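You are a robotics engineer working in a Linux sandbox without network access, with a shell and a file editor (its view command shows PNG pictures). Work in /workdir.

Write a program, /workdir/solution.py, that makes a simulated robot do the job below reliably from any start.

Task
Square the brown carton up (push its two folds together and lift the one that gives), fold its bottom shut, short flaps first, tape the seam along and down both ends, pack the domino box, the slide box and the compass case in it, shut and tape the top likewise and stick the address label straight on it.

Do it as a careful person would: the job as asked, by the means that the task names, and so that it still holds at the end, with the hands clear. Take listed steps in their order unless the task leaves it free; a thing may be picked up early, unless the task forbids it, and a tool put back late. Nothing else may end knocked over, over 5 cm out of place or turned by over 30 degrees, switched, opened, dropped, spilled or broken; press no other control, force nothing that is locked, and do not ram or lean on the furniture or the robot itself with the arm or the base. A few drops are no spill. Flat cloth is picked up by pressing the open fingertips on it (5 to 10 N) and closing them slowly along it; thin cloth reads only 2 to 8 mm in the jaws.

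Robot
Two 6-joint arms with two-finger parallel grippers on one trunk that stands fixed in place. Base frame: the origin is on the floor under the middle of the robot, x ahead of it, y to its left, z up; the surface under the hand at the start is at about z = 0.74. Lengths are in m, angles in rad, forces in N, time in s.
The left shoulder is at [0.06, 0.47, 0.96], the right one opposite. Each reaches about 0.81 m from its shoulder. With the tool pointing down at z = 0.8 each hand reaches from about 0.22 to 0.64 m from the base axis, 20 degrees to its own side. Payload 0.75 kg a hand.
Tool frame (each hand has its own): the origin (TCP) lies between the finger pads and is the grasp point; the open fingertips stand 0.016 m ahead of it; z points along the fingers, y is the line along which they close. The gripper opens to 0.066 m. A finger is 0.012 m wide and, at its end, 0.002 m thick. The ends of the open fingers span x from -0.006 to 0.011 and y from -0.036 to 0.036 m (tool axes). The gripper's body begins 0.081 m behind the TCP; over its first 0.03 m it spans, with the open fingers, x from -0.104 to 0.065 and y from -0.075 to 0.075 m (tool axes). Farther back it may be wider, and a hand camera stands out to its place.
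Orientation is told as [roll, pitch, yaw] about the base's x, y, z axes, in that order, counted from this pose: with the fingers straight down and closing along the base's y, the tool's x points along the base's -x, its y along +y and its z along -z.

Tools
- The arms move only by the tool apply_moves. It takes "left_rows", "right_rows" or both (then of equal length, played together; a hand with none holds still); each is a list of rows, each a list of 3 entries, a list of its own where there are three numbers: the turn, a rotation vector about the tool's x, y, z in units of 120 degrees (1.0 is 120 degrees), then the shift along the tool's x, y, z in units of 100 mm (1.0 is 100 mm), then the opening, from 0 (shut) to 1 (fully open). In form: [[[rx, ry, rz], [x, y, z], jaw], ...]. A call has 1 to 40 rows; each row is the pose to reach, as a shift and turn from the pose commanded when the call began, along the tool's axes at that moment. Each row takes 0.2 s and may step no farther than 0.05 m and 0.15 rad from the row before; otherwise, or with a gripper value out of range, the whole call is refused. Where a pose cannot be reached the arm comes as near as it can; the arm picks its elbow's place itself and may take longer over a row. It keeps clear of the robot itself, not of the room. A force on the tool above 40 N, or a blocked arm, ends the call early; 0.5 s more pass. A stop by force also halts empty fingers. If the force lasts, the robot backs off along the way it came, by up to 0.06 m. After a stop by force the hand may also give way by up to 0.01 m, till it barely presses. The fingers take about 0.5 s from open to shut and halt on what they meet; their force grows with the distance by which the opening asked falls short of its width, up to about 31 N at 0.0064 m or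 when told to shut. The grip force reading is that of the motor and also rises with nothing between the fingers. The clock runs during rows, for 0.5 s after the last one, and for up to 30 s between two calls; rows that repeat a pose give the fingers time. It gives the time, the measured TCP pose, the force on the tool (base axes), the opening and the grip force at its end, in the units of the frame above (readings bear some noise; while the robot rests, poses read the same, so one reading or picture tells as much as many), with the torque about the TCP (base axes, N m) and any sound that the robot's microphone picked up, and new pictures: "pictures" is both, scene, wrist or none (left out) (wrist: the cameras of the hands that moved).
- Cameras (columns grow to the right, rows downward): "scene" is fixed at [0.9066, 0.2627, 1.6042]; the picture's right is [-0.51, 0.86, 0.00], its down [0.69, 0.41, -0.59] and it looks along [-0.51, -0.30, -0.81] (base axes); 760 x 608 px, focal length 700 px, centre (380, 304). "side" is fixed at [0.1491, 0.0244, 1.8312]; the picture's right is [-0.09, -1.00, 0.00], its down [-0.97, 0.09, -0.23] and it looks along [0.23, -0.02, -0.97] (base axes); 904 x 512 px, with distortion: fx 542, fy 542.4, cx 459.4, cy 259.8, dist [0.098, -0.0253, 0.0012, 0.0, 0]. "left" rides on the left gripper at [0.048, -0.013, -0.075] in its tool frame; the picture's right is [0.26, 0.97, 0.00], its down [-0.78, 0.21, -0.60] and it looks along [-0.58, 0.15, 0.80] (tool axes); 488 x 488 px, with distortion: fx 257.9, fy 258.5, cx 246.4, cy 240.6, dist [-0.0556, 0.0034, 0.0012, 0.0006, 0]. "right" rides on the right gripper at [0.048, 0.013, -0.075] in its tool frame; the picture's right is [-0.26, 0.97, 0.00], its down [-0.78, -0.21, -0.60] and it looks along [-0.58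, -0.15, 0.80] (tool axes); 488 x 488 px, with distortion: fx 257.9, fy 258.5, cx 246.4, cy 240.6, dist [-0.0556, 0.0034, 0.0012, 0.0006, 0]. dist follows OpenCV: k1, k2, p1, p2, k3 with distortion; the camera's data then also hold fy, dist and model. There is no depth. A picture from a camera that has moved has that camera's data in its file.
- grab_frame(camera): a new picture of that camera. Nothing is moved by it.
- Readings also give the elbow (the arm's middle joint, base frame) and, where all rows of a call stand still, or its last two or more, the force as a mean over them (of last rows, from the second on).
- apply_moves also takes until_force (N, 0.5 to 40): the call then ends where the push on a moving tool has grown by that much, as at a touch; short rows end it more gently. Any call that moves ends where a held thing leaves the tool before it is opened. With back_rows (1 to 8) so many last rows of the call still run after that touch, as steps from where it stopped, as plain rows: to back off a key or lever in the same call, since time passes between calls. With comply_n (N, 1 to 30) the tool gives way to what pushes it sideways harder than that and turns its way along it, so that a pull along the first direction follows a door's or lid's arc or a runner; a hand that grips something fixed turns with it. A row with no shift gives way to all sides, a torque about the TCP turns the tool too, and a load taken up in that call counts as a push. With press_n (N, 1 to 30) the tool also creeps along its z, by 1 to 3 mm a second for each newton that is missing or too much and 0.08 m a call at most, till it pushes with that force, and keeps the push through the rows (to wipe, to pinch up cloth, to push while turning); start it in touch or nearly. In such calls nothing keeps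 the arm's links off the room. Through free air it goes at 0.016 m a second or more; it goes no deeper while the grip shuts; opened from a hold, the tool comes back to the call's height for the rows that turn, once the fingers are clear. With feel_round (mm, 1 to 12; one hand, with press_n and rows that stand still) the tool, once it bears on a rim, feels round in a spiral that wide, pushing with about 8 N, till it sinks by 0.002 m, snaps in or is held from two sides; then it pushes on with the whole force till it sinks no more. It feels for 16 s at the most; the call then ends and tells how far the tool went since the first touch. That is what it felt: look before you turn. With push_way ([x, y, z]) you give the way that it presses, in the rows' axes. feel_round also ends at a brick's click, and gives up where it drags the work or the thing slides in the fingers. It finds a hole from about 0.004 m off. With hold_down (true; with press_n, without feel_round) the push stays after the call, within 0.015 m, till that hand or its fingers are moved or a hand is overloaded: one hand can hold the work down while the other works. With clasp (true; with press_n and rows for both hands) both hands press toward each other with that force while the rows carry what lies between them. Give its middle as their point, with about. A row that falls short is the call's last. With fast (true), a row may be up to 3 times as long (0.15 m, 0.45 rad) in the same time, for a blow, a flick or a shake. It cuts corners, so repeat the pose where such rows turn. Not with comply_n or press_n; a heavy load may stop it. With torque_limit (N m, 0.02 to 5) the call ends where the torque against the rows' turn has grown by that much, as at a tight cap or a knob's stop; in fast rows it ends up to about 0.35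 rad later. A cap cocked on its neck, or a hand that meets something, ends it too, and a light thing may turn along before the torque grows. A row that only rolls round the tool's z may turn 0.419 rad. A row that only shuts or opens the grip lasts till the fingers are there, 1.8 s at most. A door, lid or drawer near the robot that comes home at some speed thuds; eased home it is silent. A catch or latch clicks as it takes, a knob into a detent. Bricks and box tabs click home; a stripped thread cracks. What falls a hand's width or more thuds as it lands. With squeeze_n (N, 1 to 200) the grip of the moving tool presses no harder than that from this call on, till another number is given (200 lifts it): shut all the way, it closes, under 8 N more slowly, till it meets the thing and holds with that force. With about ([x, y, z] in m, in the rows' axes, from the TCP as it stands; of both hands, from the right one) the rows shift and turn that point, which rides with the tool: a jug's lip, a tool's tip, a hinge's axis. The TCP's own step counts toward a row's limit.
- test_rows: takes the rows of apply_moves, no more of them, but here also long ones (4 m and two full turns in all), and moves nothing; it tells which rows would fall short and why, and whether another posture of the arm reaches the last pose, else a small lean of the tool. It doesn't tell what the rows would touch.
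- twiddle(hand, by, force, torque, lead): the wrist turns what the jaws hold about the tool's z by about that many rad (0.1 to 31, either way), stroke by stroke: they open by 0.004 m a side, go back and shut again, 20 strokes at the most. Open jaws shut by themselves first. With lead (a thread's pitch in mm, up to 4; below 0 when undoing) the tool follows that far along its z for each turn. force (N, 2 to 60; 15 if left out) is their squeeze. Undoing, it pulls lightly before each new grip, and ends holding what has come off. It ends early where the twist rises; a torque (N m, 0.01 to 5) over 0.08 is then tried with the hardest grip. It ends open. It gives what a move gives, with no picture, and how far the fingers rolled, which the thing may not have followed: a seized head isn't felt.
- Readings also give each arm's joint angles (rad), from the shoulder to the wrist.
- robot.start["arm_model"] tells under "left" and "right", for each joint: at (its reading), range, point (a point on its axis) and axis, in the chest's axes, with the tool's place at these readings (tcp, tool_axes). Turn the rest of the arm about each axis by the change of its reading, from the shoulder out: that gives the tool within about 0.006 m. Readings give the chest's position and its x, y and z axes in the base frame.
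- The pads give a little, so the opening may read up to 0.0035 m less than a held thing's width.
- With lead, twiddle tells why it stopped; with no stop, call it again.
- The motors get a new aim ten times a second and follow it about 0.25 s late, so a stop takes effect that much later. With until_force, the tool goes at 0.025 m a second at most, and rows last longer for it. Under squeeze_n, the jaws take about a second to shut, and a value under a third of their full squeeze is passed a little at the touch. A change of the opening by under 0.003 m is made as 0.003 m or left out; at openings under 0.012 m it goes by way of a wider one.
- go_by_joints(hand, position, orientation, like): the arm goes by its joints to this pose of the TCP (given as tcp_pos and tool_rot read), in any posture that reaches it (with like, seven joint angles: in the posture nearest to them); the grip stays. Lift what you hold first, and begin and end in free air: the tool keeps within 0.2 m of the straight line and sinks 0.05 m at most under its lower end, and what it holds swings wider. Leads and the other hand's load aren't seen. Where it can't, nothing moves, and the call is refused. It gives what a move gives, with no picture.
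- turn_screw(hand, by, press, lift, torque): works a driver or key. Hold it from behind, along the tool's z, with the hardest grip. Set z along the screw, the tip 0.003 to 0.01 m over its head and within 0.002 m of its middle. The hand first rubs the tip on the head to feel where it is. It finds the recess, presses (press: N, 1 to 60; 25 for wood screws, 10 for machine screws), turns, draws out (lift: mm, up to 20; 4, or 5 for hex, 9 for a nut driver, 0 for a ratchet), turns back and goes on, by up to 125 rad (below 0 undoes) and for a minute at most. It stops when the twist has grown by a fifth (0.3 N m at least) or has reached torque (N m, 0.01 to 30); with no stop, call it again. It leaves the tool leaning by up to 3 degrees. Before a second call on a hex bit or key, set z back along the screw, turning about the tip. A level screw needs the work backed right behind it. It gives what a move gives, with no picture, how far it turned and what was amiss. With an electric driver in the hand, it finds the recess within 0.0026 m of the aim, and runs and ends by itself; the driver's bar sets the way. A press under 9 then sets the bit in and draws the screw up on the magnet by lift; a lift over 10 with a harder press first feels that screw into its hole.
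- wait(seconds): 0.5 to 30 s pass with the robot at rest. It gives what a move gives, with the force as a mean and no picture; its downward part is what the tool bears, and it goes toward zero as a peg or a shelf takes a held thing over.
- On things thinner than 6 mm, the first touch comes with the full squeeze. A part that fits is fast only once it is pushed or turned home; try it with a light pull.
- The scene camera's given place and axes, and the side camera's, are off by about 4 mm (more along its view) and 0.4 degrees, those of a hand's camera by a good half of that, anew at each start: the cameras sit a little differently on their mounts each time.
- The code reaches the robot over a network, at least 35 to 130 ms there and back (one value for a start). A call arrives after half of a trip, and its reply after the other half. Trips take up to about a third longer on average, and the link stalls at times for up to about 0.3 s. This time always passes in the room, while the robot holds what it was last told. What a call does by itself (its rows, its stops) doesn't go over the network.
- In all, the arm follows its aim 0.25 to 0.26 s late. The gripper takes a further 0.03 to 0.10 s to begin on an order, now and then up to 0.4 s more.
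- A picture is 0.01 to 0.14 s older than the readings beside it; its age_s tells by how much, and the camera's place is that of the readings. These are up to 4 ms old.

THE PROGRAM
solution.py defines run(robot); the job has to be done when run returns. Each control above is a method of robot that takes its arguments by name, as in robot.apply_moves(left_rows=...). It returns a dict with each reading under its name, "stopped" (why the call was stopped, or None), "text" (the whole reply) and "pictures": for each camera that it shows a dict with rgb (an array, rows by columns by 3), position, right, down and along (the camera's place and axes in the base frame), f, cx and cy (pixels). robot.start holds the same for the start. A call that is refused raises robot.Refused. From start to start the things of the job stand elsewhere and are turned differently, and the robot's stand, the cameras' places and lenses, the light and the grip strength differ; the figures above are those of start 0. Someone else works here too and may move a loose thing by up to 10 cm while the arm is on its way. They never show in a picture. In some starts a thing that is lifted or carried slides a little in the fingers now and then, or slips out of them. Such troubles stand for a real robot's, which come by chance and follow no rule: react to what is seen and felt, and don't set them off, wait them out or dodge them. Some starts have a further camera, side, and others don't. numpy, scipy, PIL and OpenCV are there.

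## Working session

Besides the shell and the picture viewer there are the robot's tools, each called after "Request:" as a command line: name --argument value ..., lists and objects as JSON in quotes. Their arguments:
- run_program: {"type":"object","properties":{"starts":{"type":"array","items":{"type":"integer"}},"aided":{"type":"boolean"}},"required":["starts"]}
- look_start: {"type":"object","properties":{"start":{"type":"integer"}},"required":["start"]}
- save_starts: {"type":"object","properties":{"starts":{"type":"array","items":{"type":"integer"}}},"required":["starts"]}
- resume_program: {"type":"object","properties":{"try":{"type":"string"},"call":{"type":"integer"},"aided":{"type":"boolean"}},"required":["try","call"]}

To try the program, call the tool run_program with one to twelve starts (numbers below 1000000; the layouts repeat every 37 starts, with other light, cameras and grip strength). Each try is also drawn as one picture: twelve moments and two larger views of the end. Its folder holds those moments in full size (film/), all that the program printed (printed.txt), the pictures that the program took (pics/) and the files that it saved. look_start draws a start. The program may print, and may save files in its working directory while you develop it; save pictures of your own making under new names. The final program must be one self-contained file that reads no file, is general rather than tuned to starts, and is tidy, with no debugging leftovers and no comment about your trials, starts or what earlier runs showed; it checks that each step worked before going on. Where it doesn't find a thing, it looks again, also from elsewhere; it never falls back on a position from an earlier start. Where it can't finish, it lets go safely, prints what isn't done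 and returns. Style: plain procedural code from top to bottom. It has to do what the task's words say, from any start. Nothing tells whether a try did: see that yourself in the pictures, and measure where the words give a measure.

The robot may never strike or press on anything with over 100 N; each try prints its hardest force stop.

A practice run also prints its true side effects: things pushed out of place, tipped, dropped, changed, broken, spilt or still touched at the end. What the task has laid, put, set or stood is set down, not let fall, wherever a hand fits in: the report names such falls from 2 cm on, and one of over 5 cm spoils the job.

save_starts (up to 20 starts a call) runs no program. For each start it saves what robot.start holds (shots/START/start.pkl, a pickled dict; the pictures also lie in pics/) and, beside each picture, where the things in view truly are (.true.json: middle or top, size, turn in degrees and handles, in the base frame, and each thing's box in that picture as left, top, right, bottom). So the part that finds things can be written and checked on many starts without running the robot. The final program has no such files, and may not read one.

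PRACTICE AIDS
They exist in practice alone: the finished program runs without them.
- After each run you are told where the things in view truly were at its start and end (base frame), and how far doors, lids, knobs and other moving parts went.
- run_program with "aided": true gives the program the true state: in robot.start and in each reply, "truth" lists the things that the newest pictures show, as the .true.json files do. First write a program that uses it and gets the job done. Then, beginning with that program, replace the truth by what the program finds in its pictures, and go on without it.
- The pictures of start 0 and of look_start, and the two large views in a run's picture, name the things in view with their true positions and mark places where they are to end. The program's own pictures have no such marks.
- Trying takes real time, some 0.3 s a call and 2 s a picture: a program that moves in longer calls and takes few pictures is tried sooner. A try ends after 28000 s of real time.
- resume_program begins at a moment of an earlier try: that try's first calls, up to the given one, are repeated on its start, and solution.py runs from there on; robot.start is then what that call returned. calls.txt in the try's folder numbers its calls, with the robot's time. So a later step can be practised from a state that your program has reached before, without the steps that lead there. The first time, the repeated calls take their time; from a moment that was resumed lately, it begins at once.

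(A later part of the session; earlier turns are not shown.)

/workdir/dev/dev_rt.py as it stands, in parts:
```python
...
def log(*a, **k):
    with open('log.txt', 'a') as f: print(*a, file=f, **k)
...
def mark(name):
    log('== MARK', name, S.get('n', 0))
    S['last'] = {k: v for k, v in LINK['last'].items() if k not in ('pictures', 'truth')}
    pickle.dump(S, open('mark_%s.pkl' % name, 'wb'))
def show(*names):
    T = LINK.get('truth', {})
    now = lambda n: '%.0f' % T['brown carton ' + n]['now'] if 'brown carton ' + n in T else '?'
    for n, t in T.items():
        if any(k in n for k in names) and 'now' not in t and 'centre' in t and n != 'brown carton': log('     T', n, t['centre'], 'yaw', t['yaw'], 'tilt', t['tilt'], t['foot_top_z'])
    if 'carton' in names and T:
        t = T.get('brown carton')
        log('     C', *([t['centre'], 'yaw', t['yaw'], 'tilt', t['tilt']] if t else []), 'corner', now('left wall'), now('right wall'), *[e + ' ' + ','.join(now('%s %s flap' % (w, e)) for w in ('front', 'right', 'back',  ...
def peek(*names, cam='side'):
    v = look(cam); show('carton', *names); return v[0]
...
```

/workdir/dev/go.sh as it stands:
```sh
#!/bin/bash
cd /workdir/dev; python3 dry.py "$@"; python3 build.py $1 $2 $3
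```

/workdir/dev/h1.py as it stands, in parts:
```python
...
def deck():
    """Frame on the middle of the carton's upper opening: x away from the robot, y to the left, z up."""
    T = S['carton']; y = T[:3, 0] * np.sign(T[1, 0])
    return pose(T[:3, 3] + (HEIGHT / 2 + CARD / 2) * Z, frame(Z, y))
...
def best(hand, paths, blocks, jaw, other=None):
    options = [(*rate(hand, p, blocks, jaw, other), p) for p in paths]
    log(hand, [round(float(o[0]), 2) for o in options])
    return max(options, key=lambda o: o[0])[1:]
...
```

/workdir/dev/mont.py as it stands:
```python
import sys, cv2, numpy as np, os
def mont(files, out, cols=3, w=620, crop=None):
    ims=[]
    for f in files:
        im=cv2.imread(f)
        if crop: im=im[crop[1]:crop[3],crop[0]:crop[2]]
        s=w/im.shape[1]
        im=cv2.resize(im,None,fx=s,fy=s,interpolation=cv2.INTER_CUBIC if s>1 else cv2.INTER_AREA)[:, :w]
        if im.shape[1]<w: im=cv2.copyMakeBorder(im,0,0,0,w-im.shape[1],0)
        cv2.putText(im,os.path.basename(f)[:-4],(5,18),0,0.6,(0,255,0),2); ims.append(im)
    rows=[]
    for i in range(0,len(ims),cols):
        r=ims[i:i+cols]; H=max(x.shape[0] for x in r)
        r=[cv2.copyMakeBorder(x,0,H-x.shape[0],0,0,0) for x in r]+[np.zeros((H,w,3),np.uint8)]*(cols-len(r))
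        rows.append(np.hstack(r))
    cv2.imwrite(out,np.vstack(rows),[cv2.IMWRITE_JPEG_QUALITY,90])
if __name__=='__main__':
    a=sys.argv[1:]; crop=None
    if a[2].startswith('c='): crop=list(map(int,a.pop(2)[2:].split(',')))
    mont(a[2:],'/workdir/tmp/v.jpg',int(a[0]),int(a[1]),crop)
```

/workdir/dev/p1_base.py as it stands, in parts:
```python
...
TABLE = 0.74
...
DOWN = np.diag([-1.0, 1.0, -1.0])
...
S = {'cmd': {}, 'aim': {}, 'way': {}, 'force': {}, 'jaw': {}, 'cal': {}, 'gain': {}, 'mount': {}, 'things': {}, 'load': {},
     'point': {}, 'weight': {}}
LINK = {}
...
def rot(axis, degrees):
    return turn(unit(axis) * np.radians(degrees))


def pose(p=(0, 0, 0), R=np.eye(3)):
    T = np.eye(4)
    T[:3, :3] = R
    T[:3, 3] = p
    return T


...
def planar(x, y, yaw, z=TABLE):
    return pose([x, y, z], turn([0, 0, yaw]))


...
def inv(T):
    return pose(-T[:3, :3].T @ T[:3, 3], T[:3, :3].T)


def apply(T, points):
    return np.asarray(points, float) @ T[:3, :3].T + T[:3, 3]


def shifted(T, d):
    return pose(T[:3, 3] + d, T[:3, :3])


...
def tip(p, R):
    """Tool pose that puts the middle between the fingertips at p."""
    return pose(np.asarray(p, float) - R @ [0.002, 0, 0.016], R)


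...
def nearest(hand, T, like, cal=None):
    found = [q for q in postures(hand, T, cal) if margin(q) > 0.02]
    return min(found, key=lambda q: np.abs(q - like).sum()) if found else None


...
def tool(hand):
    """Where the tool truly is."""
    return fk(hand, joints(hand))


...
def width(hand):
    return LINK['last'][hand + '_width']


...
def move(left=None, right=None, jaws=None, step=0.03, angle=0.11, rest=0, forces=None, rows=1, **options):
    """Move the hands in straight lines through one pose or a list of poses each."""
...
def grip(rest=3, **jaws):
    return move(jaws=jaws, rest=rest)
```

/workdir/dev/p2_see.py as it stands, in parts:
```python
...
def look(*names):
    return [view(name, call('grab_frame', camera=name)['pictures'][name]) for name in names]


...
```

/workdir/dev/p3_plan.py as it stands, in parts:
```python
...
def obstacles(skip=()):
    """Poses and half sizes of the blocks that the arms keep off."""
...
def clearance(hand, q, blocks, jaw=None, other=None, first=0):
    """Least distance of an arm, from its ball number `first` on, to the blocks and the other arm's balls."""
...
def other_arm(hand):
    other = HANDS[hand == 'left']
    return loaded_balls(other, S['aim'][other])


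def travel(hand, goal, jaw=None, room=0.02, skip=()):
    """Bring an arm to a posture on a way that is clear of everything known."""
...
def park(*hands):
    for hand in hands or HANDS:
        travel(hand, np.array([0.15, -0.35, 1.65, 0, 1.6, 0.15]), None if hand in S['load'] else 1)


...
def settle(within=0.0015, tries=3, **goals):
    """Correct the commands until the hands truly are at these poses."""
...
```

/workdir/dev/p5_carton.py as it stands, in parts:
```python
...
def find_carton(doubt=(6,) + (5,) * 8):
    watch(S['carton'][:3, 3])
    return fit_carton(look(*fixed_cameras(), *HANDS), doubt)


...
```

View /workdir/runs/055_start9/pics/460_scene.png

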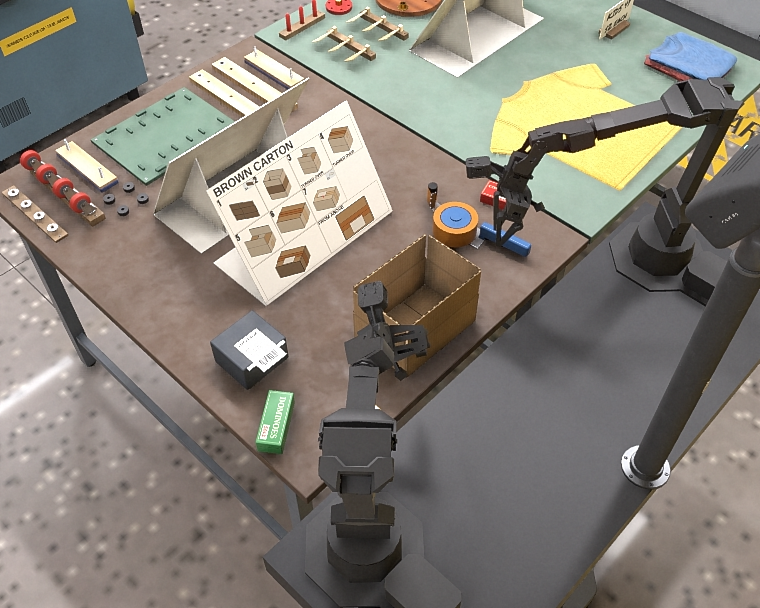

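```bash
cd /workdir/dev && cat >> h1.py <<'E'
GOODS = {'domino box': np.array([0.0625, 0.026, 0.018]), 'slide box': np.array([0.05, 0.0275, 0.018]), 'compass case': np.array([0.035, 0.028, 0.015])}
OFF = np.array([-0.004, 0.0012, 0])
def true_item(name, default):
    t = LINK.get('truth', {}).get(name)
    x, y, yaw = default if t is None else (*t['centre'][:2], t['yaw'])
    return planar(x + OFF[0], y + OFF[1], np.radians(yaw), TABLE + GOODS[name][2])
def pack(hand, name, item, x, s, z, beta, depth=0.014, tau=28, reach_x=0.043):
    half = GOODS[name]; D = deck()
    G = tip([reach_x - x, 0, half[2] - depth], rot(Y, -tau) @ DOWN)
    end = D @ pose([x, s, 0], rot(X, beta)); end[2, 3] = z + half[2]
    blocks = obstacles([name])
    q, path = best(hand, [[shifted(item @ pose(R=rot(Z, a)) @ G, d * Z) for d in (0.06, 0, 0.1)] for a in (0, 180)], blocks, 1, other_arm(hand))
    travel(hand, q[0], 1, 0.012); move(**{hand: shifted(path[1], 0.022 * Z)}, step=0.015); settle(**{hand: shifted(path[1], 0.022 * Z)})
    move(**{hand: path[1]}, step=0.008); settle(**{hand: path[1]}); grip(**{hand: 0}, rest=5); log('held', width(hand), LINK['last'][hand + '_gripper_force'])
    del S['things'][name]
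    S['load'][hand] = np.c_[apply(inv(G), [[a, 0, 0] for a in np.linspace(-1, 1, 5) * (half[0] - 0.02)]), [0.033] * 5]
    move(**{hand: path[2]}, step=0.012); peek(name, cam='scene')
    above = shifted(end @ G, (0.95 - z) * Z)
    q, _ = best(hand, [[above, end @ G]], obstacles(['carton']), 0.85)
    travel(hand, q[0], None, 0.015); settle(**{hand: above}); peek(name); look(hand)
    t = LINK.get('truth', {}).get(name)
    if t: log('   in hand', np.round(apply(G @ inv(tool(hand)), t['centre'] + OFF) * 1000, 1))
    S['load'].pop(hand); log('clear', [round(clearance(hand, nearest(hand, shifted(end @ G, d * Z), q[0]), S['things']['carton'], 1) * 1000) for d in (0.08, 0.06, 0.04, 0.02, 0)])
    LINK['quiet'] = False
    for d in (0.08, 0.03, 0):
        move(**{hand: shifted(end @ G, d * Z)}, step=0.012); settle(**{hand: shifted(end @ G, d * Z)}, tries=1)
    peek(name); look('scene')
    grip(**{hand: 1}); peek(name)
    LINK['quiet'] = True
    move(**{hand: above}, step=0.02); peek(name); park(hand)
E
cat > x31.py <<'E'
def experiment(robot):
    LINK['quiet'] = True
    peek('box', 'case')
    items = {n: true_item(n, d) for n, d in (('domino box', (0.402, 0.382, 126)), ('slide box', (0.284, 0.271, -89)), ('compass case', (0.492, -0.448, -164)))}
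    for n, T in items.items(): S['things'][n] = ([T], [GOODS[n]])
    S['things']['feeder'] = ([planar(0.557, 0.308, np.radians(-90), 0.777)], [np.array([0.06, 0.059, 0.038])])
    park('right')
    pack('left', 'domino box', items['domino box'], 0.003, -0.033, 0.762, -8)
    pack('left', 'slide box', items['slide box'], 0.015, 0.033, 0.762, 8)
    pack('right', 'compass case', items['compass case'], 0.02, 0, 0.79, 0)
    find_carton(); show('box', 'case'); move(jaws={'right': 1}); mark('packed')
E
./go.sh x31.py 055 flipped v
```

```text
#405 t=3 | l [0.242 0.183 0.956] e[-2 2 -4] r[0.4 0.3 0.1] F[0 0 0] w66.0 | r [ 0.342 -0.429 1.154] e[-2 -1 6] r[ 0.1 -1. -0.2] F[0 0 0] w66.0 
left [0.32, 0.29]
#406 t=9 | l [0.379 0.412 0.834] e[ 1 1 -3] r[0.3 0.4 0.1] F[0 0 0] w66.0 
#407 t=10 | l [0.374 0.413 0.794] e[-4 2 -5] r[0.4 0.9 0.1] F[0 0 0] w66.0 
#408 t=11 | l [0.384 0.408 0.805] e[ 2 -1 1] r[-0.2 -0.2 -0. ] F[0 0 0] w66.0 
#409 t=12 | l [0.374 0.413 0.798] e[-2 1 0] r[0.1 0. 0.1] F[0 0 0] w66.0 
#410 t=12 | l [0.379 0.409 0.796] e[ 0 0 -3] r[0.2 0.4 0. ] F[0 0 0] w66.0 
#411 t=13 | l [0.374 0.413 0.772] e[-4 2 -5] r[0.4 0.9 0.1] F[0 0 0] w66.0 
#412 t=14 | l [0.384 0.407 0.784] e[ 2 -1 2] r[-0.2 -0.3 -0. ] F[0 0 0] w66.0 
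#413 t=15 | l [0.373 0.414 0.774] e[-3 2 -2] r[0.2 0.4 0.1] F[0 0 0] w66.0 
#414 t=16 | l [0.38 0.409 0.776] e[ 0 0 -3] r[ 0.1 0.5 -0. ] F[0 0 0] w66.0 
#415 t=17 | l [0.38 0.409 0.776] e[ 0 0 -3] r[ 0.1 0.5 -0. ] F[0 0 0] w0.0 
held 0.0 0
#416 t=20 | l [0.38 0.41 0.882] e[ 3 -1 5] r[-0.5 -0.9 0. ] F[0 0 0] w0.0 
left [0.16]
#418 t=25 | l [ 0.395 -0.031 0.982] e[ 0 -2 -5] r[ 0.3 -0. -0.2] F[0 0 0] w0.0 
#419 t=26 | l [ 0.394 -0.027 1.002] e[ 0 0 10] r[-0.8 -0.5 -0.1] F[0 0 0] w0.0 
#420 t=26 | l [ 0.394 -0.029 0.972] e[ -1 0 -10] r[ 0.9 0.4 -0. ] F[0 0 0] w0.0 
#421 t=27 | l [ 0.395 -0.031 0.986] e[ 0 -1 -6] r[ 0.4 0.3 -0.1] F[0 0 0] w0.0 
clear [12, 9, 11, 11, 2]
#424 t=30 | l [ 0.393 -0.027 0.869] e[ -2 2 -10] r[ 0.9 0.4 -0.1] F[0 0 0] w0.0 
#425 t=30 | l [ 0.397 -0.032 0.89 ] e[ 0 -1 1] r[-0.2 -0. -0.1] F[0 0 0] w0.0 
#426 t=32 | l [ 0.393 -0.027 0.819] e[ -2 3 -10] r[ 0.9 0.4 -0.1] F[0 0 0] w0.0 
#427 t=33 | l [ 0.398 -0.034 0.845] e[ 1 -2 6] r[-0.6 -0.3 -0. ] F[0 0 0] w0.0 
#428 t=34 | l [ 0.392 -0.026 0.789] e[ -2 3 -10] r[ 0.9 0.4 -0.1] F[0 0 0] w0.0 
#429 t=35 | l [ 0.399 -0.035 0.818] e[ 1 -3 9] r[-0.8 -0.4 -0. ] F[0 0 0] w0.0 
#432 t=36 | l [ 0.399 -0.035 0.818] e[ 1 -3 9] r[-0.8 -0.4 -0. ] F[0 0 0] w66.0 
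#434 t=38 | l [ 0.394 -0.03 0.997] e[-1 -1 10] r[-0.9 -0.4 -0.1] F[0 0 0] w66.0 
#436 t=43 | l [0.341 0.425 1.15 ] e[-4 1 1] r[-0.1 -0.3 -0.1] F[0 0 0] w66.0 
left [0.34, 0.34]
#437 t=47 | l [0.277 0.297 0.833] e[-2 3 -5] r[ 0.8 0.5 -0.1] F[0 0 0] w66.0 
#438 t=48 | l [0.277 0.298 0.795] e[-3 3 -4] r[ 0.8 0.6 -0.1] F[0 0 0] w66.0 
#439 t=49 | l [0.284 0.288 0.805] e[ 1 -3 2] r[-0.4 -0.2 -0.1] F[0 0 0] w66.0 
#440 t=49 | l [0.276 0.3 0.794] e[-2 3 -3] r[ 0.7 0.4 -0. ] F[0 0 0] w66.0 
#441 t=50 | l [0.282 0.29 0.801] e[ 0 -1 -1] r[ 0.1 0.2 -0.1] F[0 0 0] w66.0 
#442 t=51 | l [0.277 0.298 0.773] e[-3 4 -4] r[ 0.8 0.6 -0.1] F[0 0 0] w66.0 
#443 t=52 | l [0.284 0.288 0.784] e[ 2 -3 2] r[-0.5 -0.3 -0. ] F[0 0 0] w66.0 
#444 t=53 | l [0.275 0.301 0.77 ] e[-3 4 -4] r[ 0.8 0.6 -0. ] F[0 0 0] w66.0 
#445 t=53 | l [0.284 0.287 0.784] e[ 2 -3 3] r[-0.6 -0.4 -0.1] F[0 0 0] w66.0 
#446 t=55 | l [0.284 0.287 0.784] e[ 2 -3 3] r[-0.6 -0.4 -0.1] F[0 0 0] w0.0 
held 0.0 0
#447 t=57 | l [0.281 0.292 0.882] e[ 1 -3 5] r[-0.8 -0.5 -0.1] F[0 0 0] w0.0 
left [0.16]
#449 t=62 | l [0.398 0.029 0.982] e[ 0 -2 -5] r[ 0.2 0. -0. ] F[0 0 0] w0.0 
#450 t=62 | l [0.396 0.034 0.999] e[-1 1 7] r[-0.5 -0.3 -0.1] F[0 0 0] w0.0 
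#451 t=63 | l [0.397 0.031 0.972] e[-1 0 -9] r[ 0.9 0.4 -0. ] F[0 0 0] w0.0 
#452 t=64 | l [0.398 0.03 0.996] e[ 0 -1 5] r[-0.5 -0.2 -0.1] F[0 0 0] w0.0 
clear [10, 10, 9, 9, 2]
#455 t=66 | l [0.395 0.033 0.87 ] e[-2 2 -9] r[ 0.9 0.4 -0.1] F[0 0 0] w0.0 
#456 t=67 | l [0.399 0.028 0.89 ] e[ 0 -1 2] r[-0.2 -0. -0. ] F[0 0 0] w0.0 
#457 t=69 | l [0.395 0.034 0.82 ] e[-2 3 -9] r[ 0.9 0.4 -0.1] F[0 0 0] w0.0 
#458 t=69 | l [0.4 0.027 0.843] e[ 1 -2 5] r[-0.5 -0.2 -0. ] F[0 0 0] w0.0 
#459 t=71 | l [0.395 0.034 0.79 ] e[-2 3 -9] r[ 0.9 0.4 -0.1] F[0 0 0] w0.0 
#460 t=71 | l [0.4 0.026 0.815] e[ 1 -3 7] r[-0.7 -0.3 -0. ] F[0 0 0] w0.0 
#463 t=73 | l [0.4 0.026 0.815] e[ 1 -3 7] r[-0.7 -0.3 -0. ] F[0 0 0] w66.0 
#465 t=75 | l [0.397 0.03 0.996] e[-1 -1 9] r[-0.9 -0.4 -0.1] F[0 0 0] w66.0 
#467 t=79 | l [0.341 0.425 1.15 ] e[-4 1 1] r[-0.1 -0.3 -0.1] F[0 0 0] w66.0 
right [0.04, 0.08]
#468 t=82 | r [ 0.501 -0.443 0.823] e[-4 -1 -8] r[-0. 1. -0.1] F[0 0 0] w66.0 
#469 t=83 | r [ 0.5 -0.443 0.786] e[-5 -1 -7] r[-0. 1. -0.1] F[0 0 0] w66.0 
#470 t=84 | r [ 0.514 -0.441 0.808] e[4 0 8] r[ 0. -1. 0.1] F[0 0 0] w66.0 
#471 t=84 | r [ 0.496 -0.443 0.783] e[-5 -1 -7] r[-0.1 1. -0.1] F[0 0 0] w66.0 
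#472 t=85 | r [ 0.514 -0.44 0.808] e[4 1 8] r[ 0. -1. 0.1] F[0 0 0] w66.0 
#473 t=86 | r [ 0.499 -0.443 0.764] e[-5 -1 -7] r[-0.1 1. -0.1] F[0 0 0] w66.0 
#474 t=87 | r [ 0.514 -0.441 0.786] e[5 1 7] r[ 0.1 -1. 0.1] F[0 0 0] w66.0 
#475 t=88 | r [ 0.495 -0.444 0.761] e[-5 -1 -7] r[-0.1 1.1 -0.1] F[0 0 0] w66.0 
#476 t=89 | r [ 0.514 -0.44 0.786] e[5 1 7] r[ 0.1 -1. 0.1] F[0 0 0] w66.0 
#477 t=90 | r [ 0.514 -0.44 0.786] e[5 1 7] r[ 0.1 -1. 0.1] F[0 0 0] w0.0 
held 0.0 0
#478 t=92 | r [ 0.508 -0.443 0.879] e[ 3 -1 8] r[-0. -1. -0.1] F[0 0 0] w0.0 
right [0.45]
#480 t=96 | r [0.396 0.003 0.976] e[ 0 2 -5] r[-0.2 0. 0. ] F[0 0 0] w0.0 
#481 t=97 | r [ 0.395 -0.001 0.995] e[0 0 9] r[ 0.7 -0.4 0.1] F[0 0 0] w0.0 
#482 t=98 | r [0.396 0.001 0.966] e[ -1 0 -10] r[-0.9 0.4 0. ] F[0 0 0] w0.0 
#483 t=99 | r [0.397 0.003 0.981] e[ 0 1 -5] r[-0.4 0.3 0.1] F[0 0 0] w0.0 
clear [26, 12, 9, 11, 12]
#486 t=101 | r [ 0.395 -0. 0.892] e[-1 -1 -9] r[-0.9 0.4 0.1] F[0 0 0] w0.0 
#487 t=101 | r [0.397 0.003 0.907] e[ 0 1 -4] r[-0.3 0.2 0.1] F[0 0 0] w0.0 
#488 t=103 | r [ 0.394 -0.001 0.842] e[-2 -2 -9] r[-0.9 0.4 0.1] F[0 0 0] w0.0 
#489 t=104 | r [0.398 0.005 0.862] e[0 1 1] r[ 0.2 -0. 0. ] F[0 0 0] w0.0 
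#490 t=105 | r [ 0.394 -0.002 0.812] e[-2 -3 -9] r[-0.9 0.4 0.1] F[0 0 0] w0.0 
#491 t=106 | r [0.399 0.006 0.834] e[0 2 4] r[ 0.4 -0.1 0. ] F[0 0 0] w0.0 
#494 t=107 | r [0.399 0.006 0.834] e[0 2 4] r[ 0.4 -0.1 0. ] F[0 0 0] w66.0 
#496 t=109 | r [0.396 0.002 0.991] e[ 0 1 10] r[ 0.9 -0.4 0.1] F[0 0 0] w66.0 
#498 t=113 | r [ 0.341 -0.428 1.149] e[-4 -1 1] r[ 0.1 -0.2 0.1] F[0 0 0] w66.0 
#499 t=116 | l [0.326 0.166 1. ] e[-1 0 -7] r[ 0.5 0.8 -0.1] F[0 0 0] w66.0 
#500 t=118 | r [ 0.328 -0.162 0.998] e[-1 0 -7] r[-0.5 0.9 0.1] F[0 0 0] w66.0 
#505 t=119 | r [ 0.328 -0.162 0.998] e[-1 0 -7] r[-0.5 0.9 0.1] F[0 0 0] w66.0 
dry ok, t=119
resume 055_start9 call 403
```

Request:
resume_program --try "055_start9" --call 403 --aided true

```text
start 9: the program ran to its end; ended at 939 s after 75 calls; force stops 0; side effects: none; picture: runs/056_start9/film.png
truly, at the start (base frame, m): brown carton middle [0.45, 0.067, 0.742], turned -90.0 degrees; domino box middle [0.402, 0.382, 0.758], turned 126.0 degrees; brown carton inside top [0.408, 0.067, 0.818], turned -90.0 degrees; slide box middle [0.284, 0.271, 0.758], turned -89.0 degrees; compass case middle [0.492, -0.448, 0.755], turned -164.0 degrees; address label middle [0.526, 0.308, 0.815], turned -90.0 degrees; brown carton back bottom flap middle [0.364, -0.082, 0.751], turned to 0.0 degrees (shut 90.0, open 0.0); label feeder middle [0.561, 0.307, 0.777], turned -90.0 degrees; brown carton back wall middle [0.45, -0.082, 0.751], turned to 178.0 degrees (shut 90.0, open 0.0); brown carton front bottom flap middle [0.364, 0.067, 0.742], turned to 0.0 degrees (shut 90.0, open 0.0); brown carton back top flap middle [0.536, -0.082, 0.751], turned to 0.0 degrees (shut 90.0, open 0.0); brown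 carton left bottom flap middle [0.368, 0.103, 0.748], turned to 0.0 degrees (shut 90.0, open 0.0); blue tape gun middle [0.454, -0.304, 0.769], turned 10.0 degrees; brown carton left wall middle [0.45, 0.103, 0.748], turned to 2.0 degrees (shut 90.0, open 0.0); brown carton front top flap middle [0.536, 0.067, 0.742], turned to 0.0 degrees (shut 90.0, open 0.0); brown carton left top flap middle [0.532, 0.103, 0.748], turned to 0.0 degrees (shut 90.0, open 0.0)
truly, at the end (base frame, m): brown carton middle [0.44, 0.001, 0.79], turned -92.0 degrees; domino box middle [0.362, -0.032, 0.765], turned -2.0 degrees; slide box middle [0.379, 0.037, 0.765], turned 178.0 degrees; compass case middle [0.381, 0.002, 0.797], turned -180.0 degrees; address label middle [0.526, 0.308, 0.815], turned -90.0 degrees; brown carton right top flap middle [0.359, -0.111, 0.872], turned to 0.0 degrees (shut 90.0, open 0.0); brown carton left top flap middle [0.368, 0.112, 0.872], turned to -0.0 degrees (shut 90.0, open 0.0); brown carton back top flap middle [0.287, 0.0, 0.876], turned to 0.1 degrees (shut 90.0, open 0.0); brown carton left wall middle [0.368, 0.112, 0.79], turned to 87.4 degrees (shut 90.0, open 0.0); brown carton right wall middle [0.359, -0.111, 0.79], turned to 87.4 degrees (shut 90.0, open 0.0); brown carton front top flap middle [0.44, 0.001, 0.876], turned to 0.3 degrees (shut 90.0, open 0.0); brown carton back wall middle [0.287, 0.0, 0.79], turned to 92.6 degrees (shut 90.0, open 0.0); brown carton left bottom flap middle [0.368, 0.074, 0.746], turned to 89.9 degrees (shut 90.0, open 0.0); brown carton right bottom flap middle [0.359, -0.073, 0.746], turned to 89.9 degrees (shut 90.0, open 0.0); brown carton back bottom flap middle [0.325, -0.001, 0.742], turned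 to 90.2 degrees (shut 90.0, open 0.0); blue tape gun middle [0.459, -0.3, 0.769], turned 9.0 degrees
truly, parts that move: brown carton back bottom flap turns from 90 (shut) to 0 (open) degrees: 0 at the start, 0 to 90.3 on the way, 90.2 at the end; brown carton back wall turns from 90 (shut) to 0 (open) degrees: 178 at the start, 92.5 to 178 on the way, 92.6 at the end; brown carton front bottom flap turns from 90 (shut) to 0 (open) degrees: 0 at the start, 0 to 90.2 on the way, 90.2 at the end; brown carton back top flap turns from 90 (shut) to 0 (open) degrees: 0 at the start, 0 to 0.1 on the way, 0.1 at the end; brown carton left bottom flap turns from 90 (shut) to 0 (open) degrees: 0 at the start, 0 to 90 on the way, 89.9 at the end; brown carton left wall turns from 90 (shut) to 0 (open) degrees: 2 at the start, 2 to 87.5 on the way, 87.4 at the end; brown carton front top flap turns from 90 (shut) to 0 (open) degrees: 0 at the start, 0 to 0.3 on the way, 0.3 at the end; brown carton left top flap turns from 90 (shut) to 0 (open) degrees: 0 at the start, 0 to 0 on the way, -0 at the end
```

```bash
cd /workdir/dev && grep -v '^     C' $(ls -d ../runs/* | tail -1)/log.txt | cut -c1-150 | head -70; ls $(ls -d ../runs/* | tail -1)/pics | grep png | tr '\n' ' '
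```

```text
     T domino box [0.402, 0.382, 0.758] yaw 126.0 tilt 0 [0.74, 0.776]
     T slide box [0.284, 0.271, 0.758] yaw -89.0 tilt 0 [0.74, 0.776]
     T compass case [0.492, -0.448, 0.755] yaw -164.0 tilt 0 [0.74, 0.77]
left [0.32, 0.29]
held 0.0505 33.1
     T domino box [0.401, 0.38, 0.857] yaw 126.0 tilt 0 [0.838, 0.875]
left [0.16]
     T domino box [0.362, -0.031, 0.968] yaw -2.0 tilt 7 [0.947, 0.99]
   in hand [-3.8  0.2 -0.8]
clear [12, 9, 11, 11, 2]
#417 t=857 | l [ 0.395 -0.028 0.876] e[ 0 1 -3] r[0.6 0.4 0.6] F[ 0 0 -1] w50.5
#418 t=858 | l [ 0.394 -0.03 0.878] e[-1 1 -4] r[0.6 0.5 0.1] F[-3 5 -2] w50.5
#419 t=860 | l [ 0.394 -0.028 0.827] e[-1 1 -1] r[0.4 0.4 0.2] F[ 0 0 -1] w50.5
#420 t=861 | l [ 0.393 -0.028 0.797] e[-2 1 -2] r[0.3 0.5 0.2] F[ 1 -2 -1] w50.5
#421 t=862 | l [ 0.394 -0.029 0.797] e[-3 1 -3] r[0.6 0.4 0.1] F[-2 5 -2] w50.5
     T domino box [0.362, -0.031, 0.778] yaw -2.0 tilt 7 [0.757, 0.799]
#424 t=863 | l [ 0.396 -0.03 0.799] e[-1 0 -2] r[0.2 0.4 0.1] F[-2 4 1] w65.5
     T domino box [0.362, -0.031, 0.765] yaw -1.0 tilt 7 [0.744, 0.786]
     T domino box [0.362, -0.031, 0.765] yaw -1.0 tilt 7 [0.744, 0.786]
left [0.34, 0.34]
held 0.0541 32.5
     T slide box [0.282, 0.27, 0.86] yaw -89.0 tilt 0 [0.842, 0.879]
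left [0.16]
     T slide box [0.379, 0.034, 0.969] yaw 178.0 tilt 8 [0.947, 0.991]
   in hand [-1.2  0.6  0.8]
clear [10, 10, 9, 9, 2]
#440 t=891 | l [0.396 0.033 0.88 ] e[-1 2 1] r[-0. 0.2 0.1] F[ 0 -1 0] w54.1
#441 t=892 | l [0.398 0.03 0.877] e[-1 1 -1] r[0.2 0.2 0.1] F[-2 6 -1] w54.1
#442 t=893 | l [0.396 0.032 0.829] e[-1 1 0] r[0.1 0.2 0.6] F[ 1 -1 1] w54.1
#443 t=894 | l [0.395 0.032 0.8 ] e[-2 0 1] r[0.2 0.3 0. ] F[-1 -1 0] w54.1
#444 t=895 | l [0.397 0.031 0.797] e[-2 0 -1] r[0.2 0.2 0. ] F[-3 4 0] w54.1
     T slide box [0.378, 0.034, 0.779] yaw 178.0 tilt 8 [0.757, 0.801]
#447 t=896 | l [0.398 0.031 0.797] e[-1 0 -1] r[0.1 0.1 0.1] F[-2 3 2] w65.9
     T slide box [0.379, 0.038, 0.765] yaw 178.0 tilt 0 [0.747, 0.783]
     T slide box [0.379, 0.038, 0.765] yaw 178.0 tilt 0 [0.747, 0.783]
right [0.04, 0.08]
held 0.0521 30.1
     T compass case [0.491, -0.446, 0.854] yaw -164.0 tilt 0 [0.839, 0.869]
right [0.45]
     T compass case [0.384, 0.003, 0.966] yaw 179.0 tilt 0 [0.951, 0.981]
   in hand [0.4 1.8 1.1]
clear [26, 12, 9, 11, 12]
#462 t=921 | r [0.396 0.001 0.902] e[0 0 1] r[0.2 0.2 0.1] F[0 0 1] w52.1
#463 t=922 | r [0.395 0.001 0.851] e[-1 0 -1] r[-0. 0.3 0.1] F[ 0 -1 0] w52.1
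#464 t=923 | r [0.395 0.002 0.821] e[-1 1 0] r[0.1 0.5 0. ] F[0 1 0] w52.1
     T compass case [0.382, 0.003, 0.806] yaw 179.0 tilt 0 [0.791, 0.821]
#467 t=925 | r [0.395 0.002 0.82 ] e[-1 1 -2] r[ 0.2 0.3 -0.1] F[2 2 1] w65.9
     T compass case [0.381, 0.002, 0.797] yaw -180.0 tilt 0 [0.782, 0.812]
     T compass case [0.381, 0.002, 0.797] yaw -180.0 tilt 0 [0.782, 0.812]
  FIT [0.36  0.001 0.791] yaw -92.2 shape [88 87 90 88 88  0  0  3  2] match 0.30 edges 98/190 83/154 46/119 82/159
      err mean [-3.6  0.8  0.9] max dev [1.7 0.7 1.3]
     T domino box [0.362, -0.032, 0.765] yaw -2.0 tilt 7 [0.744, 0.786]
     T slide box [0.379, 0.037, 0.765] yaw 178.0 tilt 8 [0.744, 0.787]
     T compass case [0.381, 0.002, 0.797] yaw -180.0 tilt 0 [0.782, 0.812]
== MARK packed 478
467_side.png 474_scene.png 478_side.png 479_left.png 485_side.png 486_scene.png 488_side.png 490_side.png 498_scene.png 501_side.png 502_left.png 508_side.png 509_scene.png 511_side.png 513_side.png 520_scene.png 523_side.png 524_right.png 528_side.png 529_scene.png 531_side.png 533_side.png 537_side.png 538_scene.png 539_left.png 540_right.png 
```

```bash
cd /workdir/dev && d=$(ls -d ../runs/* | tail -1); python3 mont.py 3 400 $d/pics/479_left.png $d/pics/524_right.png $d/pics/539_left.png
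```

```text
(no output)
```

View /workdir/tmp/v.jpg

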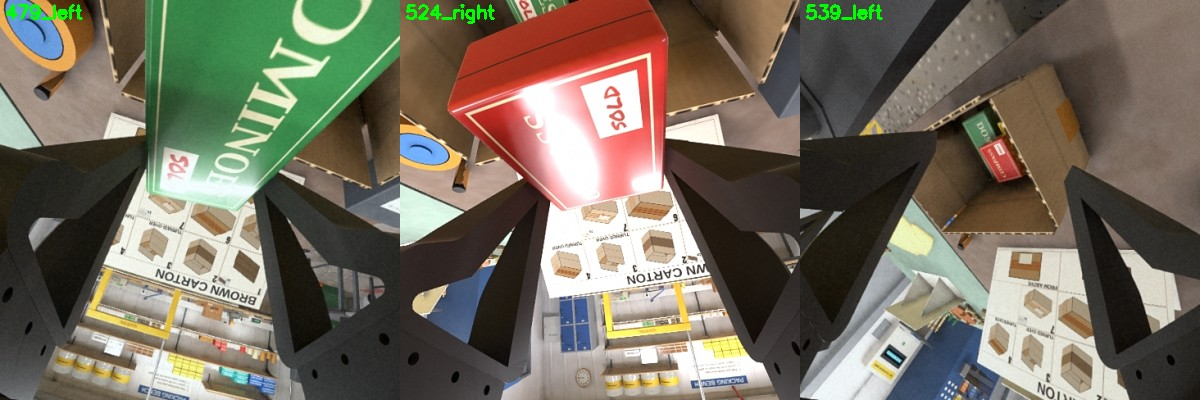

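```bash
cd /workdir/dev && for f in x13 x14 x15 x16; do echo "#### $f"; cut -c1-210 $f.py; done; for r in 030 031 032 033 034 035; do echo "== $r $(ls -d ../runs/${r}*) $(grep -n 'def experiment' -A3 ../runs/${r}*/solution.py | tail -1 | cut -c1-80)"; grep '^     C' ../runs/${r}*/log.txt | cut -c8-110; done
```

```text
#### x13
def experiment(robot):
    LINK['quiet'] = True
    R = aimed('right')[:3, :3]; k = 5
    move(right=[touch(flap_face(k, a), (0, 0.04), R, 0.02) for a in (20, 45, 70, 90, 110, 120)], step=0.01); peek()
    call('wait', seconds=25); peek()
    move(right=[touch(flap_face(k, a), (0, 0.04), R, 0.02) for a in (90, 70, 45, 20, -10)], step=0.01); peek()
    move(right=[touch(flap_face(k, a), (0, 0.04), R, 0.02) for a in (20, 45, 70, 90, 110, 130, 145)], step=0.01); peek()
    move(right=[touch(flap_face(k, a), (0, 0.04), R, 0.02) for a in (120, 90, 70, 45, 20, -10)], step=0.01); peek()
    sh = S['shape'].copy(); sh[2] = 1.0; note_carton(S['carton'], sh)
    angles = [-20, 0, 10, 20, 30, 45]
    m, q, path = plan_fold('right', 6, angles, (-0.06, 0.06))
    travel('right', q[0], 0, 0.012)
    LINK['quiet'] = False
    for T in path[2:]:
        move(right=T, step=0.005); peek()
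    look('scene')
#### x14
def experiment(robot):
    LINK['quiet'] = True
    k = 5; out = flap_face(k, 0); options = []
    sh = S['shape'].copy(); sh[2] = 1.0; note_carton(S['carton'], sh)
    for roll in (1, -1):
        for lean in (12, 20):
            R = frame(out[:3, :3] @ rot(X, lean) @ -Y, roll * out[:3, 2])
            path = [touch(flap_face(k, a), (0, 0.04), R) for a in (30, 60, 90, 110, 130, 145)]
            options.append((*rate('right', path, but(k, k % 4), 0, other_arm('right')), path))
    log([o[0] for o in options]); m, q, path = max(options, key=lambda o: o[0])
    travel('right', q[0], 0, 0.012)
    for secs in (1, 10, 30, 60):
        LINK['quiet'] = False
        move(right=path[1:], step=0.01); peek(); LINK['quiet'] = True
        for _ in range(max(1, secs // 30)): call('wait', seconds=min(30, secs))
        peek()
        move(right=path[-2::-1], step=0.01); log(secs); peek()
    for _ in range(3):
        call('wait', seconds=30); peek()
    move(jaws={'right': 0}); mark('one')
#### x15
def experiment(robot):
    LINK['quiet'] = True
    move(right=shifted(aimed('right'), 0.05 * Z - 0.03 * Y)); grip(left=0.5); move(left=shifted(aimed('left'), 0.1 * Z)); park('left')
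    D = deck(); near = flap_of(-D[:3, 0]); far = flap_of(D[:3, 0]); A = flap_of(-D[:3, 1]); B = flap_of(D[:3, 1])
    set_flap(A, 76); peek()
    P = plates(S['carton'], S['shape'])
    pinch_wall('right', near % 4, 1, [-0.07 * np.sign(P[near % 4][1, 0])]); peek()
    out = flap_face(B, 0); options = []
    for roll in (1, -1):
        R = frame(out[:3, :3] @ rot(X, 40) @ -Y, roll * out[:3, 0])
        path = [touch(flap_face(B, a), (0, 0.05), R, 0.02) for a in (-25, 0, 20, 45, 70, 90, 110, 120)]
        options.append((*rate('left', path[:5], but(B, B % 4), 0.3, other_arm('left')), path))
    m, q, path = max(options, key=lambda o: o[0]); log(m)
    travel('left', q[0], 0.3, 0.012)
    move(left=path[1:], step=0.006); peek(); call('wait', seconds=10)
    move(left=path[-2:1:-1] + [shifted(path[1], 0.02 * Z)], step=0.012); peek(); set_flap(B, 60)
    options = []
    for roll in (1, -1):
        def at(*a, **k):
            p, z, y = straddle(*a, **k); return D @ tip(p, frame(z, roll * y))
        first = shifted(at(0), 0.02 * D[:3, 0])
        path = [shifted(first, 0.06 * Z), first] + [at(p) for p in (0, 15, 30, 45, 60, 75, 90)]
        options.append((*rate('left', path, obstacles(['carton']), 1, other_arm('left')), path, roll))
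    log([o[0] for o in options]); m, q, path, roll = max(options, key=lambda o: o[0])
    travel('left', q[0], 1, 0.008); peek()
    LINK['quiet'] = False
    for a, b in ((1, 2), (2, 4), (4, 6), (6, 9)):
        move(left=path[a:b], step=0.006); peek()
    look('scene')
    move(left=[at(90, alpha=-10), at(90, alpha=-10, jaw=0)], jaws={'left': [1, 1, 1, 0.8, 0.6, 0.4, 0.2, 0]}, rows=4, forces={'left': -8 * Z}); peek()
    set_flap(far, 90); set_flap(A, 90); set_flap(B, 90); S['roll'] = roll
    move(jaws={'left': 0}); mark('far')
#### x16
def experiment(robot):
    LINK['quiet'] = True
    D = deck(); near = flap_of(-D[:3, 0]); far = flap_of(D[:3, 0]); A = flap_of(-D[:3, 1]); B = flap_of(D[:3, 1])
    set_flap(A, 76)
    qr, pr = plan_fork('right')
    move(right=shifted(aimed('right'), 0.05 * Z - 0.05 * Y)); grip(left=0.5); move(left=shifted(aimed('left'), 0.1 * Z)); park('left')
    travel('right', qr[0], 0.5, 0.008); move(right=pr[1], step=0.01); peek(); grip(right=0); peek()
    out = flap_face(B, 0); options = []
    for roll in (1, -1):
        R = frame(out[:3, :3] @ rot(X, 40) @ -Y, roll * out[:3, 0])
        path = [touch(flap_face(B, a), (0, 0.05), R, 0.02) for a in (-25, 0, 20, 45, 70, 90, 110, 120)]
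        options.append((*rate('left', path[:5], but(B, B % 4), 0.3, other_arm('left')), path))
    m, q, path = max(options, key=lambda o: o[0]); log(m)
    travel('left', q[0], 0.3, 0.012)
    move(left=path[1:], step=0.006); peek(); call('wait', seconds=10)
    move(left=path[-2:1:-1] + [shifted(path[1], 0.02 * Z)], step=0.012); peek(); set_flap(B, 70)
    ql, pl = plan_fork('left')
    travel('left', ql[0], 0.5, 0.008); move(left=pl[1], step=0.01); peek(); grip(left=0.07, right=0.07); peek()
    move(jaws={'left': 0.07}); mark('forked')
    LINK['quiet'] = False
    for k in range(2, 6):
        move(pl[k], pr[k], step=0.006, angle=0.05); peek()
    look('scene'); call('wait', seconds=20); peek()
    move(pl[6], pr[6], jaws={'left': 0.15, 'right': 0.15}, step=0.006); peek(); look('scene')
    move(jaws={'left': 0.15}); mark('half')
== 030 ../runs/030_start9 1118-    near = min((0, 2), key=lambda k: P[k][0, 3]); right = min((1, 3), key=l
[0.283, 0.013, 0.864] yaw -90.0 tilt 90 corner 76 76 bottom 0,-0,0,0 top 0,?,0,0
[0.284, 0.013, 0.864] yaw -90.0 tilt 90 corner 83 83 bottom 0,1,0,0 top 0,-0,?,0
[0.284, 0.013, 0.864] yaw -90.0 tilt 90 corner 85 85 bottom 0,2,0,0 top 0,-0,?,0
[0.284, 0.013, 0.864] yaw -90.0 tilt 90 corner 89 89 bottom 0,3,0,0 top 0,-0,?,0
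[0.284, 0.013, 0.864] yaw -90.0 tilt 90 corner 89 89 bottom 0,6,0,0 top 0,-0,?,0
[0.285, 0.013, 0.864] yaw -90.0 tilt 90 corner 89 89 bottom 0,9,0,0 top 0,-0,?,0
[0.285, 0.013, 0.864] yaw -90.0 tilt 90 corner 89 89 bottom 0,17,0,0 top 0,-0,?,0
[0.285, 0.013, 0.864] yaw -90.0 tilt 90 corner 89 89 bottom -0,27,0,0 top 0,-0,0,0
[0.295, 0.017, 0.864] yaw -86.0 tilt 90 corner 86 86 bottom -0,27,0,0 top -0,?,1,0
[0.295, 0.017, 0.864] yaw -86.0 tilt 90 corner 86 86 bottom -0,44,-0,0 top -0,?,1,0
[0.295, 0.017, 0.864] yaw -86.0 tilt 90 corner 86 86 bottom -0,59,-2,0 top -0,?,1,0
[0.295, 0.017, 0.864] yaw -86.0 tilt 90 corner 87 87 bottom -0,78,-2,0 top -0,?,1,0
[0.288, 0.014, 0.864] yaw -89.0 tilt 90 corner 84 84 bottom -0,39,-2,0 top 1,?,1,0
[0.288, 0.014, 0.864] yaw -89.0 tilt 90 corner 84 84 bottom -0,39,-2,0 top 1,?,1,0
[0.289, 0.014, 0.864] yaw -89.0 tilt 90 corner 87 87 bottom -0,108,-2,0 top 0,?,1,0
[0.289, 0.014, 0.864] yaw -89.0 tilt 90 corner 86 86 bottom -0,55,-2,0 top 0,?,1,0
[0.288, 0.014, 0.864] yaw -89.0 tilt 90 corner 86 86 bottom -0,55,-2,0 top 0,?,1,0
== 031 ../runs/031_start9 1133-    move(right=[touch(flap_face(k, a), (0, 0.04), R, 0.02) for a in (20, 45
[0.288, 0.014, 0.864] yaw -89.0 tilt 90 corner 87 87 bottom -0,108,-2,0 top 0,-0,?,0
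[0.288, 0.014, 0.864] yaw -89.0 tilt 90 corner 87 87 bottom -0,113,-2,0 top 0,-0,?,0
[0.288, 0.014, 0.864] yaw -89.0 tilt 90 corner 87 87 bottom -0,69,-2,0 top 0,-0,?,0
[0.288, 0.013, 0.864] yaw -89.0 tilt 90 corner 87 87 bottom -0,119,-2,0 top 1,-0,?,0
[0.288, 0.013, 0.864] yaw -89.0 tilt 90 corner 87 87 bottom -0,70,-2,0 top 1,-0,?,0
[0.286, 0.013, 0.864] yaw -90.0 tilt 90 corner 88 88 bottom -0,70,1,0 top 1,?,-0,0
[0.283, 0.011, 0.864] yaw -91.0 tilt 90 corner 89 89 bottom -0,70,5,0 top 3,?,-1,0
[0.28, 0.011, 0.864] yaw -92.0 tilt 90 corner 90 90 bottom -0,71,7,0 top 4,?,-1,0
[0.278, 0.01, 0.864] yaw -93.0 tilt 90 corner 91 91 bottom -0,71,10,0 top 5,?,-2,0
[0.275, 0.009, 0.864] yaw -94.0 tilt 90 corner 92 92 bottom -0,71,16,0 top 7,?,-2,0
== 032 ../runs/032_start9 1133-    sh = S['shape'].copy(); sh[2] = 1.0; note_carton(S['carton'], sh)
[0.287, 0.013, 0.864] yaw -89.0 tilt 90 corner 87 87 bottom -0,124,-2,0 top 1,-0,1,?
[0.287, 0.013, 0.864] yaw -89.0 tilt 90 corner 87 87 bottom -0,124,-2,0 top 2,-0,1,?
[0.287, 0.013, 0.864] yaw -89.0 tilt 90 corner 87 87 bottom -0,70,-2,0 top 1,-0,?,0
[0.285, 0.012, 0.864] yaw -90.0 tilt 90 corner 87 87 bottom -0,124,-2,0 top 2,-0,1,?
[0.285, 0.012, 0.864] yaw -90.0 tilt 90 corner 87 87 bottom -0,124,-2,0 top 2,-0,1,?
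[0.285, 0.012, 0.864] yaw -90.0 tilt 90 corner 87 87 bottom -0,77,-2,0 top 2,-0,?,0
[0.284, 0.011, 0.864] yaw -90.0 tilt 90 corner 87 87 bottom -0,122,-2,0 top 2,-0,0,?
[0.283, 0.011, 0.864] yaw -91.0 tilt 90 corner 87 87 bottom -0,123,-2,0 top 2,-0,0,?
[0.284, 0.011, 0.864] yaw -91.0 tilt 90 corner 87 87 bottom -0,85,-2,0 top 2,-0,?,0
[0.282, 0.01, 0.864] yaw -91.0 tilt 90 corner 87 87 bottom -0,121,-2,0 top 3,-0,0,?
[0.282, 0.01, 0.864] yaw -91.0 tilt 90 corner 87 87 bottom -0,121,-2,0 top 3,-0,0,?
[0.282, 0.01, 0.864] yaw -91.0 tilt 90 corner 87 87 bottom -0,76,-2,0 top 2,-0,?,0
[0.282, 0.01, 0.864] yaw -91.0 tilt 90 corner 87 87 bottom -0,76,-1,0 top 2,-0,?,0
[0.283, 0.011, 0.864] yaw -91.0 tilt 90 corner 87 87 bottom -0,76,-1,0 top 2,-0,?,0
[0.283, 0.011, 0.864] yaw -91.0 tilt 90 corner 87 87 bottom -0,76,-1,0 top 2,-0,?,0
== 033 ../runs/033_start9 1151-    D = deck(); near = flap_of(-D[:3, 0]); far = flap_of(D[:3, 0]); A = fla
[0.283, 0.011, 0.864] yaw -91.0 tilt 90 corner 87 87 bottom -0,76,-1,0 top 2,-0,0,?
[0.284, 0.01, 0.864] yaw -92.0 tilt 90 corner 87 87 bottom -0,85,-1,0 top 1,-0,1,?
[0.289, 0.008, 0.864] yaw -93.0 tilt 90 corner 87 87 bottom -0,85,-1,123 top -1,-0,?,0
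[0.288, 0.008, 0.864] yaw -93.0 tilt 90 corner 87 87 bottom -0,85,-1,101 top -0,-0,?,0
[0.288, 0.008, 0.864] yaw -93.0 tilt 90 corner 87 87 bottom -0,85,-1,101 top -0,-0,1,?
[0.288, 0.008, 0.864] yaw -93.0 tilt 90 corner 87 87 bottom -0,85,-1,101 top -0,-0,?,0
[0.283, 0.01, 0.864] yaw -91.0 tilt 89 corner 88 88 bottom -0,85,4,91 top 1,-0,?,0
[0.277, 0.011, 0.864] yaw -89.0 tilt 90 corner 88 88 bottom -0,85,9,82 top 3,-0,?,0
[0.266, 0.014, 0.864] yaw -85.0 tilt 90 corner 88 88 bottom -0,85,5,77 top 7,-0,?,0
[0.26, 0.016, 0.864] yaw -83.0 tilt 90 corner 87 87 bottom -0,85,-6,84 top 6,-0,2,?
== 034 ../runs/034_start9 1164-    set_flap(A, 76)
[0.284, 0.011, 0.864] yaw -91.0 tilt 90 corner 88 88 bottom -0,94,-1,0 top 1,?,0,0
[0.283, 0.011, 0.864] yaw -91.0 tilt 90 corner 87 87 bottom -0,90,-1,0 top 1,?,0,0
[0.286, 0.009, 0.864] yaw -92.0 tilt 90 corner 87 87 bottom -0,90,-1,121 top 0,?,1,0
[0.286, 0.009, 0.864] yaw -92.0 tilt 90 corner 87 87 bottom -0,90,-1,91 top 0,?,1,0
[0.286, 0.009, 0.864] yaw -92.0 tilt 90 corner 87 87 bottom -0,90,-1,93 top 0,?,1,0
[0.285, 0.01, 0.864] yaw -90.0 tilt 90 corner 87 87 bottom -0,90,-0,95 top 2,?,-0,0
[0.285, 0.009, 0.864] yaw -90.0 tilt 90 corner 87 87 bottom 6,91,7,98 top 0,?,-0,0
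[0.286, 0.006, 0.864] yaw -88.0 tilt 90 corner 87 87 bottom 20,92,18,97 top -0,?,-0,0
[0.286, 0.002, 0.865] yaw -85.0 tilt 90 corner 88 88 bottom 29,88,25,88 top -1,?,0,0
[0.282, 0.009, 0.866] yaw -85.0 tilt 90 corner 87 87 bottom 40,98,39,89 top -1,?,0,0
[0.282, 0.009, 0.865] yaw -85.0 tilt 90 corner 87 87 bottom 41,96,40,89 top -1,?,0,0
[0.278, -0.028, 0.872] yaw -69.0 tilt 85 corner 92 92 bottom 34,88,26,88 top -1,?,1,0
== 035 ../runs/035_start9 1173-    set_flap(A, 76)
[0.284, 0.011, 0.864] yaw -91.0 tilt 90 corner 88 88 bottom -0,92,-1,0 top 1,?,0,0
[0.283, 0.011, 0.864] yaw -91.0 tilt 90 corner 87 87 bottom -0,90,-1,0 top 1,?,1,0
[0.291, 0.009, 0.864] yaw -95.0 tilt 90 corner 87 87 bottom -0,86,-1,105 top 0,?,1,0
[0.293, 0.007, 0.871] yaw -93.0 tilt 93 corner 87 87 bottom 43,89,-1,112 top 1,?,-2,0
[0.292, 0.007, 0.871] yaw -92.0 tilt 93 corner 87 87 bottom 43,89,-1,93 top 1,?,-2,0
[0.281, 0.009, 0.869] yaw -90.0 tilt 92 corner 87 87 bottom 43,89,29,91 top 1,?,-4,0
[0.28, 0.009, 0.869] yaw -90.0 tilt 92 corner 87 87 bottom 43,89,76,89 top 1,?,-4,0
[0.274, 0.009, 0.864] yaw -92.0 tilt 90 corner 90 90 bottom 42,98,90,90 top 2,?,-2,0
[0.273, 0.009, 0.864] yaw -93.0 tilt 90 corner 90 90 bottom 42,90,90,90 top 2,?,-3,0
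[0.279, 0.009, 0.864] yaw -93.0 tilt 90 corner 90 90 bottom 90,90,90,90 top -2,?,2,0
[0.278, 0.009, 0.864] yaw -92.0 tilt 90 corner 90 90 bottom 53,87,53,87 top -2,?,1,0
```

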